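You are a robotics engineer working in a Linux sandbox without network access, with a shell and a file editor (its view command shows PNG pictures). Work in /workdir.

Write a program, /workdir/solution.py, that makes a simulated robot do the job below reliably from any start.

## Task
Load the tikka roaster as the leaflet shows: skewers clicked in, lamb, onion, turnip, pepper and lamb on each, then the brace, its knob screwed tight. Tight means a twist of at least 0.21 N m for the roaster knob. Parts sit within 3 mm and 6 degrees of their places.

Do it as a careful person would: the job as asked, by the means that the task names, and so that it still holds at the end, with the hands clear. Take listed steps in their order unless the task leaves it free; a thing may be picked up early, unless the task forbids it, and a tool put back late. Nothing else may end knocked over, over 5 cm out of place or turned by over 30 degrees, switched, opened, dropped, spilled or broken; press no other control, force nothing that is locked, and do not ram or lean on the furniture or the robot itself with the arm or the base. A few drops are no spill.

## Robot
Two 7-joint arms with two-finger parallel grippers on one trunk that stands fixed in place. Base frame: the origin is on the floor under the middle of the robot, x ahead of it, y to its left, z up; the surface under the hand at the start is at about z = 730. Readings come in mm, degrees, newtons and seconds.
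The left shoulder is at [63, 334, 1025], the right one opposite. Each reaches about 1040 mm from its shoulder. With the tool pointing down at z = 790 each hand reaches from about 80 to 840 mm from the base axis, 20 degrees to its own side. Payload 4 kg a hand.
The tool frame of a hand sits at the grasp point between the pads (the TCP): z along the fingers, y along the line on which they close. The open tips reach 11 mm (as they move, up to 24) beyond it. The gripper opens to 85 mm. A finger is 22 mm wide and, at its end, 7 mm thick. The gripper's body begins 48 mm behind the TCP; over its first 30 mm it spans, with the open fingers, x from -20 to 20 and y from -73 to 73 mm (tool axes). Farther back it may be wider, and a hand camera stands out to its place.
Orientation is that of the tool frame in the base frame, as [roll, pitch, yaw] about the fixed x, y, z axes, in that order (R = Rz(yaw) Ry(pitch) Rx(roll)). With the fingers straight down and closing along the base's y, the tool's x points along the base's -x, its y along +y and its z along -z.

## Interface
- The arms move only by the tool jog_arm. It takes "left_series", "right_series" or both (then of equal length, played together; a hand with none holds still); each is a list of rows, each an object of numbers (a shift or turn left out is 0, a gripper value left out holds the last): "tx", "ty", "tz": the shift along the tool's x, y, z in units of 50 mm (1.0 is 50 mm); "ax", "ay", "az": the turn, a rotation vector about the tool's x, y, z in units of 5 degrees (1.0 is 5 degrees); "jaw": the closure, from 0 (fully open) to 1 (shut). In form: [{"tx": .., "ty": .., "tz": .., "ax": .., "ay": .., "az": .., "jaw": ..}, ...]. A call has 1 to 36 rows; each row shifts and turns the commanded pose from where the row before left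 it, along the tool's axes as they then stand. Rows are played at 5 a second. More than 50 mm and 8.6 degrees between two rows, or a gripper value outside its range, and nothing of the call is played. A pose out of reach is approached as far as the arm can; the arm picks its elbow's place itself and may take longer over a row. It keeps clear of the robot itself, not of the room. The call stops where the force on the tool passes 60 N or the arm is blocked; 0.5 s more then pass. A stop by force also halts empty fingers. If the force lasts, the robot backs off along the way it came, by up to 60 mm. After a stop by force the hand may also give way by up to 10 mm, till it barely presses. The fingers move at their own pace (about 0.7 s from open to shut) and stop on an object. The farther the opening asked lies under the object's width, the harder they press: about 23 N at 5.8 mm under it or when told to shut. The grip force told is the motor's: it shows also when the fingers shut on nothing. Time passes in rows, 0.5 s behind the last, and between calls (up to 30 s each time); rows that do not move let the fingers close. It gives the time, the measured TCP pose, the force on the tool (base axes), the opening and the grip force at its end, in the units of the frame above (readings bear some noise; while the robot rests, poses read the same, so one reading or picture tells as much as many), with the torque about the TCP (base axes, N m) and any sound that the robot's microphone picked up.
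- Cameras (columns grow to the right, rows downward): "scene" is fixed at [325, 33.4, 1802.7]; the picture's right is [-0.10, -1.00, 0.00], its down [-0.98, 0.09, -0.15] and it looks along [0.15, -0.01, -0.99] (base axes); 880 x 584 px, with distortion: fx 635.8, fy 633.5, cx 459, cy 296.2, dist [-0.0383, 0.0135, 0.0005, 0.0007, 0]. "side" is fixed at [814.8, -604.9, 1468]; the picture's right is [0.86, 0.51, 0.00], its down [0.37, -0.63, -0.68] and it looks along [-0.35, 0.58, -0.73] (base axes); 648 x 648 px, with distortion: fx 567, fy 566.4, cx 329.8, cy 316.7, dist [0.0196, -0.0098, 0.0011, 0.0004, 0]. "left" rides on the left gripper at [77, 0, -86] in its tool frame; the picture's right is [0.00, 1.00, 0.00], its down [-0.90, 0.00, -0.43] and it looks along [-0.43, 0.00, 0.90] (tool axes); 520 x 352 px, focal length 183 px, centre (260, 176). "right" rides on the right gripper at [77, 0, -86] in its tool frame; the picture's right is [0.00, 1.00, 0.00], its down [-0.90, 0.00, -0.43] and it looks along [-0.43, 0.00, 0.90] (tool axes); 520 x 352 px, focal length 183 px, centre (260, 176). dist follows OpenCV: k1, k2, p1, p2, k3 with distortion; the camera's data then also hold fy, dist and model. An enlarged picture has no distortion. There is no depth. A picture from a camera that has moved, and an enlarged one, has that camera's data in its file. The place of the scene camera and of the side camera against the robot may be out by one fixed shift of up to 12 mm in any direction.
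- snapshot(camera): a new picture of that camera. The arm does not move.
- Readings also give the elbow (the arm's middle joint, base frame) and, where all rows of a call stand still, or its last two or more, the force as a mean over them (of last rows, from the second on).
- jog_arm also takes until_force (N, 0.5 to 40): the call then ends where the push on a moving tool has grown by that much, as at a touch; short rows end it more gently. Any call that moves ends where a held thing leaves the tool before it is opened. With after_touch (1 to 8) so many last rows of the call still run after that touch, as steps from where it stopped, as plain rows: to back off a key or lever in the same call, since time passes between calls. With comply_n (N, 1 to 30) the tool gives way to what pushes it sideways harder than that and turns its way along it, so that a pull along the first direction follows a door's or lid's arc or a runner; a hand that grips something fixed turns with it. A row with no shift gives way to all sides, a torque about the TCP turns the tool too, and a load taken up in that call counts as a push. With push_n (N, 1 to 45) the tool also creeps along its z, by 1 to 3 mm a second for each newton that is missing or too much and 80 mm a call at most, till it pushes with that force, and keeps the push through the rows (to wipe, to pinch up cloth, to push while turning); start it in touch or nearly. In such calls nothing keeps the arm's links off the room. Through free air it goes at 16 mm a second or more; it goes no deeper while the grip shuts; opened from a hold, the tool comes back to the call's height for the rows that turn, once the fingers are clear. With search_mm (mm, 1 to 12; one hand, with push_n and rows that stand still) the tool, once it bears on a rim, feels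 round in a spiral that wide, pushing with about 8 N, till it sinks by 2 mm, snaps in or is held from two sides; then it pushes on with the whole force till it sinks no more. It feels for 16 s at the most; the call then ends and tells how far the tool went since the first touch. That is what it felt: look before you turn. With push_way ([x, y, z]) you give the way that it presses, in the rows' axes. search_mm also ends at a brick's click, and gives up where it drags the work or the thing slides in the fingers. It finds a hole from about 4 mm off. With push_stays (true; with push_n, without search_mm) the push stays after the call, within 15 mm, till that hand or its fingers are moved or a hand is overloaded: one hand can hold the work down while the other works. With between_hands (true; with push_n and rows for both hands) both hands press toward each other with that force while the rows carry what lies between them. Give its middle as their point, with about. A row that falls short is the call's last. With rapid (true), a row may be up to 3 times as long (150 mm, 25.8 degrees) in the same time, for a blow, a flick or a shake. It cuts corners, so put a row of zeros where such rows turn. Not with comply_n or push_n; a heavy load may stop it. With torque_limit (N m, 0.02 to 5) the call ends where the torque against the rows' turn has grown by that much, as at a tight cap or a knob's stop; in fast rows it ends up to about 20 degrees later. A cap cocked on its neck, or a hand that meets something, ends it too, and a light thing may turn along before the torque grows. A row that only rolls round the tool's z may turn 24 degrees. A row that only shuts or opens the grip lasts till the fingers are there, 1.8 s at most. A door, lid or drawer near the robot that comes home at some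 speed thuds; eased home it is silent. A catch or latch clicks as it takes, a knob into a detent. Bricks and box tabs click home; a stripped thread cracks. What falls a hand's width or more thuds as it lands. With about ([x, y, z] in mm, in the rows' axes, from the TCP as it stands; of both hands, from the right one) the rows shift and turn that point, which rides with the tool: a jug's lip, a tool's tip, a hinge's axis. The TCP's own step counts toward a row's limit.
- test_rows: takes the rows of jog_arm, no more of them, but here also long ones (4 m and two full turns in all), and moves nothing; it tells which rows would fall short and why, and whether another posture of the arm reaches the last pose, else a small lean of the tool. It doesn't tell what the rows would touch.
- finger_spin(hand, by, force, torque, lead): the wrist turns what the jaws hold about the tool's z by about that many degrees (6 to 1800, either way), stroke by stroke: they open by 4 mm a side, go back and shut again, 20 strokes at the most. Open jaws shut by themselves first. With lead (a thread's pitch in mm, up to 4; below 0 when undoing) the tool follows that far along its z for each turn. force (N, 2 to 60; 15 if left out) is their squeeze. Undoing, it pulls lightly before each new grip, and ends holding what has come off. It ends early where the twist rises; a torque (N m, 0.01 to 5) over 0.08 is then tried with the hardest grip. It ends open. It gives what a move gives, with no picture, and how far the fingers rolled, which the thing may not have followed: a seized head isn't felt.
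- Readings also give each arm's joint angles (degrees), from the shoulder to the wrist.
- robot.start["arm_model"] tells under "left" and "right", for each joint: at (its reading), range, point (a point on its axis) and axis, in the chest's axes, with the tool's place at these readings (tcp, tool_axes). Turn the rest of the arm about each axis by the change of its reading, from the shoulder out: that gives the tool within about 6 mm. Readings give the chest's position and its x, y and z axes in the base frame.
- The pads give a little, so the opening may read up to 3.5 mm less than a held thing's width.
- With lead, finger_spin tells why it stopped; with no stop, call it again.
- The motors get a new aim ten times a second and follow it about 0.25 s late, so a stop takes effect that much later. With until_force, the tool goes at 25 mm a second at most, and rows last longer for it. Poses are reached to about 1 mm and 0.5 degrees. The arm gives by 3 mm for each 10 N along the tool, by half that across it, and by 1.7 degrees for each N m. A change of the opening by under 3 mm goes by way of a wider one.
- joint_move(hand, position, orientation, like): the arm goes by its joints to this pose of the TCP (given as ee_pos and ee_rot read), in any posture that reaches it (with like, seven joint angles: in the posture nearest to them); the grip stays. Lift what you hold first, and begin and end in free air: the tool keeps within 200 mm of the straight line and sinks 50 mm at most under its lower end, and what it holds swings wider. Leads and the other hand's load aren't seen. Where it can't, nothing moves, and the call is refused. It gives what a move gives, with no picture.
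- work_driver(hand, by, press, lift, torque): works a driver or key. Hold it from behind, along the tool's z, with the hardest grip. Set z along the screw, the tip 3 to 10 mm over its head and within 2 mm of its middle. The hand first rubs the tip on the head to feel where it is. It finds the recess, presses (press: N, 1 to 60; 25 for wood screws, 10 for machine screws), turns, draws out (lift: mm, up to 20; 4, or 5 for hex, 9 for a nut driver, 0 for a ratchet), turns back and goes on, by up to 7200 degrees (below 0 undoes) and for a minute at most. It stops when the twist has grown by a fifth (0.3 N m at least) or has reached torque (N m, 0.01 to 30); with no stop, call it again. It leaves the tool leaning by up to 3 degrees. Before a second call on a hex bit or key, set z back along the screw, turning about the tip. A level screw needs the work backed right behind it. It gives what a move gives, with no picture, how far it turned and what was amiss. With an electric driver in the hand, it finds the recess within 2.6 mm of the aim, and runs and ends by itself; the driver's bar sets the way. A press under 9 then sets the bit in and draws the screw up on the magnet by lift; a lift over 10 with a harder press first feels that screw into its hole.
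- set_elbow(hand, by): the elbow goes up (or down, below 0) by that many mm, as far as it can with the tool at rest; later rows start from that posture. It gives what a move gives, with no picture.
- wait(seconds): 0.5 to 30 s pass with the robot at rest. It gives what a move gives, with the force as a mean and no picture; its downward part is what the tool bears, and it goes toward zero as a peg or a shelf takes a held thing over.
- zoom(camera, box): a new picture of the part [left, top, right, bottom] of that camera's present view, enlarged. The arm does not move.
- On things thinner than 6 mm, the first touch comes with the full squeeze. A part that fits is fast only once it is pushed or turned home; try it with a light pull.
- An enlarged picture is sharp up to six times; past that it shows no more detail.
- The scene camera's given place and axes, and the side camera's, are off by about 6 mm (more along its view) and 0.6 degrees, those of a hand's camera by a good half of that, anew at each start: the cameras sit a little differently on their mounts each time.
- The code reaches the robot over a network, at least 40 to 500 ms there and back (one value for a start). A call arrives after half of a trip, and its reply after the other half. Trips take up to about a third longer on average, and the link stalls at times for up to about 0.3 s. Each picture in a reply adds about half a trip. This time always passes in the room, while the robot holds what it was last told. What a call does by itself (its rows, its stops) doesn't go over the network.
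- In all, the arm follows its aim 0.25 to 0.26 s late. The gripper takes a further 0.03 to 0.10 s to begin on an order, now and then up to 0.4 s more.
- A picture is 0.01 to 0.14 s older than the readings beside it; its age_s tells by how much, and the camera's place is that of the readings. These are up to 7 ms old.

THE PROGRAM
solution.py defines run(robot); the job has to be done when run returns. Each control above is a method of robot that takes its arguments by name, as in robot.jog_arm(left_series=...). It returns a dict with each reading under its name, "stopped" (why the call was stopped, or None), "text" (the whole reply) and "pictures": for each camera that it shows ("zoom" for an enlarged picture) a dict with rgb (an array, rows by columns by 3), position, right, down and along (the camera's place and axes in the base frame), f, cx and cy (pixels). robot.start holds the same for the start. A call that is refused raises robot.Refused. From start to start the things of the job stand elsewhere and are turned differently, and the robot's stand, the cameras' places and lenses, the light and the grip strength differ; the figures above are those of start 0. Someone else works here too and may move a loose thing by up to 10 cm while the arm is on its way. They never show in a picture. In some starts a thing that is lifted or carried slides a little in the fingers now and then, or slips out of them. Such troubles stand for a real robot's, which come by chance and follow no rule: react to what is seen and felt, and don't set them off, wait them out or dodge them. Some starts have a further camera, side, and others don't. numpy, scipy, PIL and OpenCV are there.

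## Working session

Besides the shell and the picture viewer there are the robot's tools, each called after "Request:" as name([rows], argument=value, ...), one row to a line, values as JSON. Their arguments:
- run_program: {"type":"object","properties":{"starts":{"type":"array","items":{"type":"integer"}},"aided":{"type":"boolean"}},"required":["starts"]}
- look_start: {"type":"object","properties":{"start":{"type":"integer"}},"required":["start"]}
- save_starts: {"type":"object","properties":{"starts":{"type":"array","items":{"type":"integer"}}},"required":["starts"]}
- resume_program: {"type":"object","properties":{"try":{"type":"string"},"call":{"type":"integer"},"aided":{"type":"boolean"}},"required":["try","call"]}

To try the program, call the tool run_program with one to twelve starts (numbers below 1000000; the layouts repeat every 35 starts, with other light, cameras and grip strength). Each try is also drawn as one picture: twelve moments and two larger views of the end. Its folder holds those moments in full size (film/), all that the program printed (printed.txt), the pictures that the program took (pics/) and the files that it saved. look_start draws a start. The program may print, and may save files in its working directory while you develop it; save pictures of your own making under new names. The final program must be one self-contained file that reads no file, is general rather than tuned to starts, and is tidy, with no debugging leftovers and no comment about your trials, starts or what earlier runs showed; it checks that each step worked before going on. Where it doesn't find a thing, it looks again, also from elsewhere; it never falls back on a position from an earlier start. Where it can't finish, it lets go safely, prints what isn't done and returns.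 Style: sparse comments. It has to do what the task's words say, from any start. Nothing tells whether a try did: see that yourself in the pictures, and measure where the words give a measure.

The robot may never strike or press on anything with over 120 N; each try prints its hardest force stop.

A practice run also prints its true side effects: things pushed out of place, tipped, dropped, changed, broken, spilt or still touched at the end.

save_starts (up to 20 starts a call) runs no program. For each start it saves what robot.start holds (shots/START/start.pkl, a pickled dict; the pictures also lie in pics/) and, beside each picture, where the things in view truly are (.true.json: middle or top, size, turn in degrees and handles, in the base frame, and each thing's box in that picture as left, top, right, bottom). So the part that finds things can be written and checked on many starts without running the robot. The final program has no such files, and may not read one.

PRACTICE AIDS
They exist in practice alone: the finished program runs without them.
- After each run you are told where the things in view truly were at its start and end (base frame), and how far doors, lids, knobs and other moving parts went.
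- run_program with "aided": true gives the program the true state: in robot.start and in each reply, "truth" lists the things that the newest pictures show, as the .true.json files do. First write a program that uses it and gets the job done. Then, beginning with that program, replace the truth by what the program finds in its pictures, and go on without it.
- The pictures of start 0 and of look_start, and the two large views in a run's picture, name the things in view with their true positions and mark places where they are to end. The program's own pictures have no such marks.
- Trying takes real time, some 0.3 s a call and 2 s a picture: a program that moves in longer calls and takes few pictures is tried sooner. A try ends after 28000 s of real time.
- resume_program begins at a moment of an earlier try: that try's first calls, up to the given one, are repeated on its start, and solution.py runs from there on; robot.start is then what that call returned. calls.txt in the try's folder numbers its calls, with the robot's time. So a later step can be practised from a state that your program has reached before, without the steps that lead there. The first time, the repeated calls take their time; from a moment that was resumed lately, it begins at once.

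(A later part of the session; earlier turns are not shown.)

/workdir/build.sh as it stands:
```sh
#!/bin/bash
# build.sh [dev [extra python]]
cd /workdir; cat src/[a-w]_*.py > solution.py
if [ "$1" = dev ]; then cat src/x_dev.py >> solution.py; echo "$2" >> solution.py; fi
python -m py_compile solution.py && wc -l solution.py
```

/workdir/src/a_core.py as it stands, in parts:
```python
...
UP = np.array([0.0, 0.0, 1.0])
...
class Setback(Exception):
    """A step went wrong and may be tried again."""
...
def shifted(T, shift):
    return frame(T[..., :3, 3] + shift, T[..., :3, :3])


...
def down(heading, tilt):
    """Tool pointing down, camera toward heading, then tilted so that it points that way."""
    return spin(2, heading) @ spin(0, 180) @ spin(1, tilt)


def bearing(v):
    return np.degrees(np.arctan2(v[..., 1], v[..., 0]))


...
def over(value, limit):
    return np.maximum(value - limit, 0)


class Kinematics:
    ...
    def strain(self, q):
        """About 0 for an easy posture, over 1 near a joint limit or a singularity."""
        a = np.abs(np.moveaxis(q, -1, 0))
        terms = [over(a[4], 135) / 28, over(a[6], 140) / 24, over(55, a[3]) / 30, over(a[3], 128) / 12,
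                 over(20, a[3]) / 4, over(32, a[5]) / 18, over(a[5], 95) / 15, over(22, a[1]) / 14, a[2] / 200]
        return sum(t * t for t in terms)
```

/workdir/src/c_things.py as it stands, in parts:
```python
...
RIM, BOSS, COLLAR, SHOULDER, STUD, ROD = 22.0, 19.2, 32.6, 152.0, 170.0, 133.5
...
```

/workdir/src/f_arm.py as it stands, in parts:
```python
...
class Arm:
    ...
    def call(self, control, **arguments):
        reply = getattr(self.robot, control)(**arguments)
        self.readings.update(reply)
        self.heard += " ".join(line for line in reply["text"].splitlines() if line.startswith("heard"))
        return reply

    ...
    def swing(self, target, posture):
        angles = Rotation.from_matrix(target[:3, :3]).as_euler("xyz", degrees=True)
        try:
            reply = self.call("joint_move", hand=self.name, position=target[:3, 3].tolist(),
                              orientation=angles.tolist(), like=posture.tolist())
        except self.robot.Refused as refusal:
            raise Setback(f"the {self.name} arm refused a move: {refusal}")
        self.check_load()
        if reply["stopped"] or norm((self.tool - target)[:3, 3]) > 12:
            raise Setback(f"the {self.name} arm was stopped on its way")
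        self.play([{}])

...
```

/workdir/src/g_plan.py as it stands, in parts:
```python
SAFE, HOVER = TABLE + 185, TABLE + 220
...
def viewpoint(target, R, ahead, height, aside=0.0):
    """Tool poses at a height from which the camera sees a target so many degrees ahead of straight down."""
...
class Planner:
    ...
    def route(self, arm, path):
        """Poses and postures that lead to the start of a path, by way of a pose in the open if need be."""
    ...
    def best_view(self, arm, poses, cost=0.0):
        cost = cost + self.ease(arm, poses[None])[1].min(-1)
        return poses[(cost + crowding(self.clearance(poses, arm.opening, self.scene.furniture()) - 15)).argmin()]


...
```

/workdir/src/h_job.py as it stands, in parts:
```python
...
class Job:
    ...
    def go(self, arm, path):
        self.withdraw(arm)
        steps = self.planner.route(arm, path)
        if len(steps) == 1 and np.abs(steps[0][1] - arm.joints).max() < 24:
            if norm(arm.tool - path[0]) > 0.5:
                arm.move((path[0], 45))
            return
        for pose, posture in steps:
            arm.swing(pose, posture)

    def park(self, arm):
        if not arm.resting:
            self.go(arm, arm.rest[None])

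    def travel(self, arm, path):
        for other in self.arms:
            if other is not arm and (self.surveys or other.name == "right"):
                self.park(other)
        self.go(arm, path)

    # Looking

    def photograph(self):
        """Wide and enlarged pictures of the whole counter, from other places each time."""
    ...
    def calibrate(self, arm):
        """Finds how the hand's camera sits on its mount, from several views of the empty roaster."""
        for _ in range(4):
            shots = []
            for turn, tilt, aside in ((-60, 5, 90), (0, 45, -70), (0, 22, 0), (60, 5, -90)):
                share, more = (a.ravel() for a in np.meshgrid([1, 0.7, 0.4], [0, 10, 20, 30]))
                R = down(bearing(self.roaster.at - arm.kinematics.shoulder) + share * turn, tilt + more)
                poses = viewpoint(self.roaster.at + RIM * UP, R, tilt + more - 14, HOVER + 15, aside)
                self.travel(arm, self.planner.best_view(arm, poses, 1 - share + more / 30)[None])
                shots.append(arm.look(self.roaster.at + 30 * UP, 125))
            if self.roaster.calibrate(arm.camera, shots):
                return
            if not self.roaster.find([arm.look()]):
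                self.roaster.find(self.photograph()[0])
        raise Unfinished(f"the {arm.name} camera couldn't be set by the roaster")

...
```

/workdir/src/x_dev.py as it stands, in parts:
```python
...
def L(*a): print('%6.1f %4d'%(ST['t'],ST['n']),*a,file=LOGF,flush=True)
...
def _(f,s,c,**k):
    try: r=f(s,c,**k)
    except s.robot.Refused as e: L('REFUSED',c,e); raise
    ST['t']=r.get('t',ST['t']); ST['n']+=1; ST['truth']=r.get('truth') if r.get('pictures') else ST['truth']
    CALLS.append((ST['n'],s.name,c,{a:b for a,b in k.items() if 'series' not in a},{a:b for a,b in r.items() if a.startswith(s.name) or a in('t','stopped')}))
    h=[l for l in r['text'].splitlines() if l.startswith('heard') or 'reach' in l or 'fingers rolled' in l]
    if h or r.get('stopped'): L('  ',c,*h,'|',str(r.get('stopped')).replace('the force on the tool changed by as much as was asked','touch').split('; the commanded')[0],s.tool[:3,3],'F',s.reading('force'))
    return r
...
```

Request:
run_program(starts=[3,7,13,16], aided=true)

```text
start 3: the program ran to its end; ended at 46 s after 28 calls; force stops 0; side effects: none; picture: runs/015_start3/film.png
truly, at the start (base frame, mm): roaster base middle [557.0, 74.0, 815.0], turned -93.0 degrees; pierced lamb piece middle [580.0, 357.0, 752.0], turned -140.0 degrees; pierced lamb piece middle [675.0, 434.0, 743.0], turned 80.0 degrees; pierced lamb piece middle [340.0, 348.0, 743.0], turned 127.0 degrees; pierced onion piece middle [654.0, -103.0, 747.0], turned -26.0 degrees; pierced onion piece middle [643.0, -172.0, 747.0], turned 153.0 degrees; pierced onion piece middle [536.0, -267.0, 744.0], turned 177.0 degrees; pierced turnip piece middle [364.0, -202.0, 740.0], turned -57.0 degrees; pierced turnip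 piece middle [343.0, -87.0, 740.0], turned 81.0 degrees; pierced turnip piece middle [700.0, 129.0, 740.0], turned -78.0 degrees; pierced pepper piece middle [349.0, 80.0, 737.0], turned 176.0 degrees; pierced pepper piece middle [505.0, -154.0, 746.0], turned -88.0 degrees; pierced pepper piece middle [413.0, -14.0, 737.0], turned -10.0 degrees; pierced lamb piece middle [407.0, 243.0, 743.0], turned 64.0 degrees; pierced lamb piece middle [646.0, 310.0, 743.0], turned -169.0 degrees; pierced lamb piece middle [402.0, 182.0, 743.0], turned 170.0 degrees
truly, at the end (base frame, mm): roaster base middle [557.0, 74.0, 815.0], turned -93.0 degrees; pierced lamb piece middle [580.0, 357.0, 752.0], turned -140.0 degrees; pierced lamb piece middle [675.0, 434.0, 743.0], turned 80.0 degrees; pierced lamb piece middle [340.0, 348.0, 743.0], turned 127.0 degrees; pierced onion piece middle [654.0, -103.0, 747.0], turned -26.0 degrees; pierced onion piece middle [643.0, -172.0, 747.0], turned 153.0 degrees; pierced onion piece middle [536.0, -267.0, 744.0], turned 177.0 degrees; pierced turnip piece middle [364.0, -202.0, 740.0], turned -57.0 degrees; pierced turnip piece middle [343.0, -87.0, 740.0], turned 81.0 degrees; pierced turnip piece middle [700.0, 129.0, 740.0], turned -78.0 degrees; pierced pepper piece middle [349.0, 80.0, 737.0], turned 176.0 degrees; pierced pepper piece middle [505.0, -154.0, 746.0], turned -88.0 degrees; pierced pepper piece middle [413.0, -14.0, 737.0], turned -10.0 degrees; pierced lamb piece middle [407.0, 243.0, 743.0], turned 64.0 degrees; pierced lamb piece middle [646.0, 310.0, 743.0], turned -169.0 degrees; pierced lamb piece middle [402.0, 182.0, 743.0], turned 170.0 degrees

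start 7: the program ran to its end; ended at 106 s after 50 calls; force stops 0; side effects: none; picture: runs/015_start7/film.png
truly, at the start (base frame, mm): roaster base middle [570.0, 80.0, 815.0], turned -90.0 degrees; pierced lamb piece middle [737.0, 125.0, 743.0], turned -163.0 degrees; pierced lamb piece middle [572.0, 218.0, 752.0], turned -1.0 degrees; pierced lamb piece middle [654.0, 439.0, 743.0], turned -156.0 degrees; pierced onion piece middle [428.0, -246.0, 738.0], turned -84.0 degrees; pierced onion piece middle [537.0, -295.0, 738.0], turned 12.0 degrees; pierced onion piece middle [573.0, -213.0, 747.0], turned -28.0 degrees; pierced turnip piece middle [341.0, 72.0, 740.0], turned 7.0 degrees; pierced turnip piece middle [683.0, -293.0, 740.0], turned -85.0 degrees; pierced turnip piece middle [557.0, -91.0, 749.0], turned 166.0 degrees; pierced pepper piece middle [431.0, -56.0, 737.0], turned 111.0 degrees; pierced pepper piece middle [769.0, -285.0, 737.0], turned 15.0 degrees; pierced pepper piece middle [708.0, 64.0, 737.0], turned 13.0 degrees; pierced lamb piece middle [385.0, 259.0, 743.0], turned -53.0 degrees; pierced lamb piece middle [595.0, 281.0, 752.0], turned 77.0 degrees; pierced lamb piece middle [309.0, 272.0, 743.0], turned -164.0 degrees
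truly, at the end (base frame, mm): roaster base middle [570.0, 80.0, 815.0], turned -90.0 degrees; pierced lamb piece middle [737.0, 125.0, 743.0], turned -163.0 degrees; pierced lamb piece middle [572.0, 218.0, 752.0], turned -1.0 degrees; pierced lamb piece middle [654.0, 439.0, 743.0], turned -156.0 degrees; pierced onion piece middle [428.0, -246.0, 738.0], turned -84.0 degrees; pierced onion piece middle [537.0, -295.0, 738.0], turned 12.0 degrees; pierced onion piece middle [573.0, -213.0, 747.0], turned -28.0 degrees; pierced turnip piece middle [341.0, 72.0, 740.0], turned 7.0 degrees; pierced turnip piece middle [683.0, -293.0, 740.0], turned -85.0 degrees; pierced turnip piece middle [557.0, -91.0, 749.0], turned 166.0 degrees; pierced pepper piece middle [431.0, -56.0, 737.0], turned 111.0 degrees; pierced pepper piece middle [769.0, -285.0, 737.0], turned 15.0 degrees; pierced pepper piece middle [708.0, 64.0, 737.0], turned 13.0 degrees; pierced lamb piece middle [385.0, 259.0, 743.0], turned -53.0 degrees; pierced lamb piece middle [595.0, 281.0, 752.0], turned 77.0 degrees; pierced lamb piece middle [309.0, 272.0, 743.0], turned -164.0 degrees

start 13: the program ran to its end; ended at 85 s after 48 calls; force stops 0; side effects: none; picture: runs/015_start13/film.png
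truly, at the start (base frame, mm): roaster base middle [570.0, 80.0, 815.0], turned -90.0 degrees; pierced lamb piece middle [817.0, 340.0, 743.0], turned -140.0 degrees; pierced lamb piece middle [705.0, 425.0, 743.0], turned 14.0 degrees; pierced lamb piece middle [530.0, 272.0, 752.0], turned -85.0 degrees; pierced onion piece middle [335.0, 5.0, 738.0], turned -132.0 degrees; pierced onion piece middle [514.0, -152.0, 747.0], turned 95.0 degrees; pierced onion piece middle [561.0, -301.0, 738.0], turned 117.0 degrees; pierced turnip piece middle [708.0, 77.0, 740.0], turned 127.0 degrees; pierced turnip piece middle [536.0, -54.0, 749.0], turned -147.0 degrees; pierced turnip piece middle [727.0, 141.0, 740.0], turned 0.0 degrees; pierced pepper piece middle [374.0, -134.0, 737.0], turned -129.0 degrees; pierced pepper piece middle [718.0, 15.0, 737.0], turned -25.0 degrees; pierced pepper piece middle [401.0, 177.0, 737.0], turned -13.0 degrees; pierced lamb piece middle [377.0, 423.0, 743.0], turned 109.0 degrees; pierced lamb piece middle [519.0, 330.0, 752.0], turned -26.0 degrees; pierced lamb piece middle [442.0, 438.0, 743.0], turned -104.0 degrees
truly, at the end (base frame, mm): roaster base middle [570.0, 80.0, 815.0], turned -90.0 degrees; pierced lamb piece middle [817.0, 340.0, 743.0], turned -140.0 degrees; pierced lamb piece middle [705.0, 425.0, 743.0], turned 14.0 degrees; pierced lamb piece middle [530.0, 272.0, 752.0], turned -85.0 degrees; pierced onion piece middle [335.0, 5.0, 738.0], turned -132.0 degrees; pierced onion piece middle [514.0, -152.0, 747.0], turned 95.0 degrees; pierced onion piece middle [561.0, -301.0, 738.0], turned 117.0 degrees; pierced turnip piece middle [708.0, 77.0, 740.0], turned 127.0 degrees; pierced turnip piece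 middle [536.0, -54.0, 749.0], turned -147.0 degrees; pierced turnip piece middle [727.0, 141.0, 740.0], turned 0.0 degrees; pierced pepper piece middle [374.0, -134.0, 737.0], turned -129.0 degrees; pierced pepper piece middle [718.0, 15.0, 737.0], turned -25.0 degrees; pierced pepper piece middle [401.0, 177.0, 737.0], turned -13.0 degrees; pierced lamb piece middle [377.0, 423.0, 743.0], turned 109.0 degrees; pierced lamb piece middle [519.0, 330.0, 752.0], turned -26.0 degrees; pierced lamb piece middle [442.0, 438.0, 743.0], turned -104.0 degrees

start 16: the program ran to its end; ended at 96 s after 48 calls; force stops 0; side effects: none; picture: runs/015_start16/film.png
truly, at the start (base frame, mm): roaster base middle [587.0, 73.0, 815.0], turned -95.0 degrees; pierced lamb piece middle [639.0, 226.0, 743.0], turned 0.0 degrees; pierced lamb piece middle [348.0, 276.0, 743.0], turned 1.0 degrees; pierced lamb piece middle [336.0, 97.0, 743.0], turned 1.0 degrees; pierced onion piece middle [352.0, -286.0, 738.0], turned -105.0 degrees; pierced onion piece middle [525.0, -163.0, 747.0], turned 79.0 degrees; pierced onion piece middle [395.0, 151.0, 738.0], turned 153.0 degrees; pierced turnip piece middle [500.0, -297.0, 740.0], turned -57.0 degrees; pierced turnip piece middle [731.0, 61.0, 740.0], turned -68.0 degrees; pierced turnip piece middle [566.0, -234.0, 749.0], turned 178.0 degrees; pierced pepper piece middle [297.0, -70.0, 737.0], turned -176.0 degrees; pierced pepper piece middle [397.0, 36.0, 737.0], turned -166.0 degrees; pierced pepper piece middle [497.0, -87.0, 746.0], turned -11.0 degrees; pierced lamb piece middle [615.0, 327.0, 752.0], turned -79.0 degrees; pierced lamb piece middle [479.0, 293.0, 752.0], turned -137.0 degrees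; pierced lamb piece middle [553.0, 450.0, 743.0], turned -53.0 degrees
truly, at the end (base frame, mm): roaster base middle [587.0, 73.0, 815.0], turned -95.0 degrees; pierced lamb piece middle [639.0, 226.0, 743.0], turned 0.0 degrees; pierced lamb piece middle [348.0, 276.0, 743.0], turned 1.0 degrees; pierced lamb piece middle [336.0, 97.0, 743.0], turned 1.0 degrees; pierced onion piece middle [352.0, -286.0, 738.0], turned -105.0 degrees; pierced onion piece middle [525.0, -163.0, 747.0], turned 79.0 degrees; pierced onion piece middle [395.0, 151.0, 738.0], turned 153.0 degrees; pierced turnip piece middle [500.0, -297.0, 740.0], turned -57.0 degrees; pierced turnip piece middle [731.0, 61.0, 740.0], turned -68.0 degrees; pierced turnip piece middle [566.0, -234.0, 749.0], turned 178.0 degrees; pierced pepper piece middle [297.0, -70.0, 737.0], turned -176.0 degrees; pierced pepper piece middle [397.0, 36.0, 737.0], turned -166.0 degrees; pierced pepper piece middle [497.0, -87.0, 746.0], turned -11.0 degrees; pierced lamb piece middle [615.0, 327.0, 752.0], turned -79.0 degrees; pierced lamb piece middle [479.0, 293.0, 752.0], turned -137.0 degrees; pierced lamb piece middle [553.0, 450.0, 743.0], turned -53.0 degrees
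```

```bash
cd /workdir; cut -c1-220 runs/015_start3/log.txt; tail -22 runs/015_start7/log.txt | cut -c1-220
```

```text
   0.0    0 SURVEY
   9.7    2   swing r [ 370. -130. 1010.] h0 t0 dq 159 off 3 dt 9.7
  13.5    7   swing r [ 570. -130. 1010.] h0 t25 dq 33 off 1 dt 3.8
  19.5   12   swing r [ 350. -380. 1010.] h0 t0 dq 75 off 6 dt 6.0
  27.8   14   swing l [ 370.  270. 1010.] h0 t0 dq 131 off 6 dt 8.3
  31.9   19   swing l [ 570.  270. 1010.] h0 t25 dq 42 off 3 dt 4.1
  31.9   22   roaster q 0.57 [553.6  75.8] d [-4.4  1.8] 0.0 pic 20
  39.4   24   swing l [462.7  92.  965. ] h-87 t5 dq 52 off 1 dt 7.5
  39.4   25 REFUSED joint_move it found no way there; nothing moved
  39.4   25 >>> Stopped: the left arm refused a move: it found no way there; nothing moved.
  46.1   27   swing l [ 350.  320. 1010.] h0 t0 dq 101 off 6 dt 6.7
  46.1   27 >>> Not done: skewer, skewer, skewer, lamb, lamb, lamb, brace, knob
  46.1   27 END real 35
 105.6   50 stock ske[ 737 -196]0.0 ske[ 734 -146]0.0 ske[731 -96]0.0 lam[654 440]0.1 lam[738 124]0.2 lam[386 258]0.3 lam[574 220]0.3 lam[596 284]0.4 lam[310 272]0.5 bra[778 314]0.0 kno[726 208]0.0 kno[ 772 -332]0.6
 105.6   50 CHOOSE skewer [ 736.6 -195.9  761.7] doubt 0.00 lean 0 left 8
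 105.6   50 CRASH Traceback (most recent call last):
  File "solution.py", line 1743, in run
    try: _run(robot)
         ~~~~^^^^^^^
  File "solution.py", line 1638, in run
    job.carry_out()
    ~~~~~~~~~~~~~^^
  File "solution.py", line 1616, in carry_out
    plan = self.pick(self.choose(self.roaster.lacking()[0]))
  File "solution.py", line 1458, in pick
    plan = self.planner.picking(part, goal)
  File "solution.py", line 1656, in <lambda>
    orig=getattr(cls,name); setattr(cls,name,lambda *a,**k:f(orig,*a,**k))
                                                           ~^^^^^^^^^^^^^
  File "solution.py", line 1713, in _
    t=time.time(); p=f(s,part,goal,*a); L('  picking',part.kind,'cost %.2f'%p.cost,*((p.arm.name[0],ptxt(p.path[2]),'open %.0f'%p.opening,'held',p.held[:3,3],'RELAY'*p.relay) if p.cost<1e9 else ()),'%.1fs'%(time.time()-t
                                                                                                                                                              ~~~~~~~^~~~~~~~
TypeError: can't multiply sequence by non-int of type 'numpy.bool'

 105.6   50 END real 100
```

```bash
cd /workdir; python - <<'E'
s=open('src/h_job.py').read()
s=s.replace('''                share, more = (a.ravel() for a in np.meshgrid([1, 0.7, 0.4], [0, 10, 20, 30]))
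                R = down(bearing(self.roaster.at - arm.kinematics.shoulder) + share * turn, tilt + more)
                poses = viewpoint(self.roaster.at + RIM * UP, R, tilt + more - 14, HOVER + 15, aside)
                self.travel(arm, self.planner.best_view(arm, poses, 1 - share + more / 30)[None])
''','''                turned, more = (a.ravel() for a in np.meshgrid(np.arange(-60, 61, 15), np.arange(-20, 31, 10)))
                R = down(bearing(self.roaster.at - arm.kinematics.shoulder) + turn + turned, tilt + more)
                poses = viewpoint(self.roaster.at + RIM * UP, R, tilt + more - 14, HOVER + 15, aside)
                self.travel(arm, self.planner.best_view(arm, poses, (turned / 80) ** 2 + (more / 25) ** 2)[None])
''')
s=s.replace('''        for pose, posture in steps:
            arm.swing(pose, posture)
''','''        try:
            for pose, posture in steps:
                arm.swing(pose, posture)
        except arm.robot.Refused:
            self.go_round(arm, path)

    def go_round(self, arm, path):
        """Tries a refused move again from an easy posture."""
        easy = shifted(arm.rest, [80, -80 * arm.side, 80])[None]
        try:
            for stage in (easy, path):
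                for pose, posture in self.planner.route(arm, stage):
                    arm.swing(pose, posture)
        except arm.robot.Refused:
            raise Setback(f"the {arm.name} arm found no way")
''')
open('src/h_job.py','w').write(s)
s=open('src/f_arm.py').read()
s=s.replace('''        try:
            reply = self.call("joint_move", hand=self.name, position=target[:3, 3].tolist(),
                              orientation=angles.tolist(), like=posture.tolist())
        except self.robot.Refused as refusal:
            raise Setback(f"the {self.name} arm refused a move: {refusal}")
''','''        reply = self.call("joint_move", hand=self.name, position=target[:3, 3].tolist(),
                          orientation=angles.tolist(), like=posture.tolist())
''')
open('src/f_arm.py','w').write(s)
s=open('src/a_core.py').read()
s=s.replace("over(a[3], 128) / 12,","over(a[3], 128) / 8,")
open('src/a_core.py','w').write(s)
s=open('src/x_dev.py').read()
s=s.replace("'RELAY'*p.relay","'RELAY'*int(p.relay)").replace("L('REFUSED',c,e)","L('REFUSED',c,e,{a:np.round(b) for a,b in k.items() if a in('position','like')},s.joints)")
open('src/x_dev.py','w').write(s)
E
./build.sh dev "LAYERS[:]=[Lamb]"; wc -l src/*; sed -n 1,14p runs/015_start7/log.txt >/dev/null; grep -h "calibrate\|route\|swing" runs/015_start7/log.txt | cut -c1-150 | tail -12
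```

```text
1762 solution.py
  106 src/a_core.py
  242 src/b_shot.py
   94 src/c_things.py
  305 src/d_parts.py
  184 src/e_scene.py
  141 src/f_arm.py
  196 src/g_plan.py
  385 src/h_job.py
  108 src/x_dev.py
 1761 total
  47.8   25   route [0.0, 0.0]
  51.9   27   swing l [ 469.5  145.4 1042.5] h-63 t17 dq 44 off 3 dt 4.1
  58.2   29   swing l [434.  226.8 965. ] h-26 t45 dq 78 off 130 dt 6.3
  65.9   32   swing l [499.4 117.5 965. ] h-26 t22 dq 108 off 3 dt 7.7
  72.2   35   swing l [507.5 143.8 965. ] h34 t5 dq 81 off 1 dt 6.3
  72.2   36 calibrate True [0.67, 0.76] [570.4  80.1 730. ] 60.1 [-1.8 -2.5 -1.9] [-0.2 -0.2 -0.5]
  79.0   38   swing l [ 350.  320. 1010.] h0 t0 dq 80 off 7 dt 6.8
  85.8   40   swing r [518.7   3.6 965. ] h-21 t5 dq 104 off 0 dt 6.8
  93.1   43   swing r [378.1  15.4 965. ] h39 t45 dq 102 off 2 dt 7.3
  99.9   46   swing r [504.9  27.5 965. ] h39 t22 dq 90 off 2 dt 6.8
 105.6   49   swing r [484.6  46.1 965. ] h99 t5 dq 72 off 1 dt 5.7
 105.6   50 calibrate True [0.75, 0.79] [570.3  80.2 730. ] 59.8 [2.9 1.9 0.2] [-0.4 -0.2  0.1]
```

Request:
run_program(starts=[3,7], aided=true)

```text
start 3: the program crashed; ended at 483 s after 330 calls; force stops 0; side effects: none; picture: runs/016_start3/film.png
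truly, at the start (base frame, mm): roaster base middle [557.0, 74.0, 815.0], turned -93.0 degrees; pierced lamb piece middle [580.0, 357.0, 752.0], turned -140.0 degrees; pierced lamb piece middle [675.0, 434.0, 743.0], turned 80.0 degrees; pierced lamb piece middle [340.0, 348.0, 743.0], turned 127.0 degrees; pierced onion piece middle [654.0, -103.0, 747.0], turned -26.0 degrees; pierced onion piece middle [643.0, -172.0, 747.0], turned 153.0 degrees; pierced onion piece middle [536.0, -267.0, 744.0], turned 177.0 degrees; pierced turnip piece middle [364.0, -202.0, 740.0], turned -57.0 degrees; pierced turnip piece middle [343.0, -87.0, 740.0], turned 81.0 degrees; pierced turnip piece middle [700.0, 129.0, 740.0], turned -78.0 degrees; pierced pepper piece middle [349.0, 80.0, 737.0], turned 176.0 degrees; pierced pepper piece middle [505.0, -154.0, 746.0], turned -88.0 degrees; pierced pepper piece middle [413.0, -14.0, 737.0], turned -10.0 degrees; pierced lamb piece middle [407.0, 243.0, 743.0], turned 64.0 degrees; pierced lamb piece middle [646.0, 310.0, 743.0], turned -169.0 degrees; pierced lamb piece middle [402.0, 182.0, 743.0], turned 170.0 degrees
truly, at the end (base frame, mm): roaster base middle [557.0, 74.0, 815.0], turned -93.0 degrees; pierced lamb piece middle [583.0, 24.0, 777.0], turned -137.0 degrees; pierced lamb piece middle [587.0, 122.0, 777.0], turned -73.0 degrees; pierced lamb piece middle [340.0, 348.0, 743.0], turned 127.0 degrees; pierced onion piece middle [654.0, -103.0, 747.0], turned -26.0 degrees; pierced onion piece middle [643.0, -172.0, 747.0], turned 153.0 degrees; pierced onion piece middle [536.0, -267.0, 744.0], turned 177.0 degrees; pierced turnip piece middle [364.0, -202.0, 740.0], turned -57.0 degrees; pierced turnip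 piece middle [343.0, -87.0, 740.0], turned 81.0 degrees; pierced turnip piece middle [700.0, 129.0, 740.0], turned -78.0 degrees; pierced pepper piece middle [349.0, 80.0, 737.0], turned 176.0 degrees; pierced pepper piece middle [505.0, -154.0, 746.0], turned -88.0 degrees; pierced pepper piece middle [413.0, -14.0, 737.0], turned -10.0 degrees; pierced lamb piece middle [407.0, 243.0, 743.0], turned 64.0 degrees; pierced lamb piece middle [500.0, 76.0, 777.0], turned -153.0 degrees; pierced lamb piece middle [402.0, 182.0, 743.0], turned 170.0 degrees
Trying again: the fingers missed the lamb.
Trying again: the brace left the fingers.
Trying again: the brace isn't where it was seen.
Trying again: the left arm found no way.
Trying again: the left arm found no way.
Trying again: the left arm found no way.
Trying again: the left arm found no way.
Trying again: the left arm found no way.
Trying again: the left arm found no way.
Trying again: the left arm found no way.
Trying again: the left arm found no way.
Trying again: the left arm found no way.
Stopped: the next brace couldn't be fitted.
Not done: brace, knob
Traceback (most recent call last):
  File "solution.py", line 1760, in run
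    pickle.dump((SH,EV,CALLS),open('dev.pkl','wb'))
    ~~~~~~~~~~~^^^^^^^^^^^^^^^^^^^^^^^^^^^^^^^^^^^^
_pickle.PicklingError: Can't pickle <class '<run_path>.Lamb'>: import of module '<run_path>' failed

start 7: the program crashed; ended at 503 s after 286 calls; force stops 0; side effects: none; picture: runs/016_start7/film.png
truly, at the start (base frame, mm): roaster base middle [570.0, 80.0, 815.0], turned -90.0 degrees; pierced lamb piece middle [737.0, 125.0, 743.0], turned -163.0 degrees; pierced lamb piece middle [572.0, 218.0, 752.0], turned -1.0 degrees; pierced lamb piece middle [654.0, 439.0, 743.0], turned -156.0 degrees; pierced onion piece middle [428.0, -246.0, 738.0], turned -84.0 degrees; pierced onion piece middle [537.0, -295.0, 738.0], turned 12.0 degrees; pierced onion piece middle [573.0, -213.0, 747.0], turned -28.0 degrees; pierced turnip piece middle [341.0, 72.0, 740.0], turned 7.0 degrees; pierced turnip piece middle [683.0, -293.0, 740.0], turned -85.0 degrees; pierced turnip piece middle [557.0, -91.0, 749.0], turned 166.0 degrees; pierced pepper piece middle [431.0, -56.0, 737.0], turned 111.0 degrees; pierced pepper piece middle [769.0, -285.0, 737.0], turned 15.0 degrees; pierced pepper piece middle [708.0, 64.0, 737.0], turned 13.0 degrees; pierced lamb piece middle [385.0, 259.0, 743.0], turned -53.0 degrees; pierced lamb piece middle [595.0, 281.0, 752.0], turned 77.0 degrees; pierced lamb piece middle [309.0, 272.0, 743.0], turned -164.0 degrees
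truly, at the end (base frame, mm): roaster base middle [570.0, 80.0, 815.0], turned -90.0 degrees; pierced lamb piece middle [514.0, 79.0, 777.0], turned -163.0 degrees; pierced lamb piece middle [572.0, 218.0, 752.0], turned -1.0 degrees; pierced lamb piece middle [598.0, 128.0, 777.0], turned 23.0 degrees; pierced onion piece middle [428.0, -246.0, 738.0], turned -84.0 degrees; pierced onion piece middle [537.0, -295.0, 738.0], turned 12.0 degrees; pierced onion piece middle [573.0, -213.0, 747.0], turned -28.0 degrees; pierced turnip piece middle [341.0, 72.0, 740.0], turned 7.0 degrees; pierced turnip piece middle [683.0, -293.0, 740.0], turned -85.0 degrees; pierced turnip piece middle [557.0, -91.0, 749.0], turned 166.0 degrees; pierced pepper piece middle [431.0, -56.0, 737.0], turned 111.0 degrees; pierced pepper piece middle [769.0, -285.0, 737.0], turned 15.0 degrees; pierced pepper piece middle [708.0, 64.0, 737.0], turned 13.0 degrees; pierced lamb piece middle [598.0, 31.0, 777.0], turned -83.0 degrees; pierced lamb piece middle [595.0, 281.0, 752.0], turned 77.0 degrees; pierced lamb piece middle [309.0, 272.0, 743.0], turned -164.0 degrees
Trying again: the fingers missed the knob.
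in run
    job.carry_out()
    ~~~~~~~~~~~~~^^
  File "solution.py", line 1626, in carry_out
    plan = self.pick(self.choose(self.roaster.lacking()[0]))
  File "solution.py", line 1470, in pick
    self.locate(plan.arm, part, shots)
    ~~~~~~~~~~~^^^^^^^^^^^^^^^^^^^^^^^
  File "solution.py", line 1463, in locate
    self.look_again(arm, part)
    ~~~~~~~~~~~~~~~^^^^^^^^^^^
  File "solution.py", line 1422, in look_again
    self.scene.parts += [found] * (found.doubt < 1.5)
                        ~~~~~~~~^~~~~~~~~~~~~~~~~~~~~
TypeError: can't multiply sequence by non-int of type 'numpy.bool'

Traceback (most recent call last):
  File "solution.py", line 1760, in run
    pickle.dump((SH,EV,CALLS),open('dev.pkl','wb'))
    ~~~~~~~~~~~^^^^^^^^^^^^^^^^^^^^^^^^^^^^^^^^^^^^
_pickle.PicklingError: Can't pickle <class '<run_path>.Lamb'>: import of module '<run_path>' failed
```

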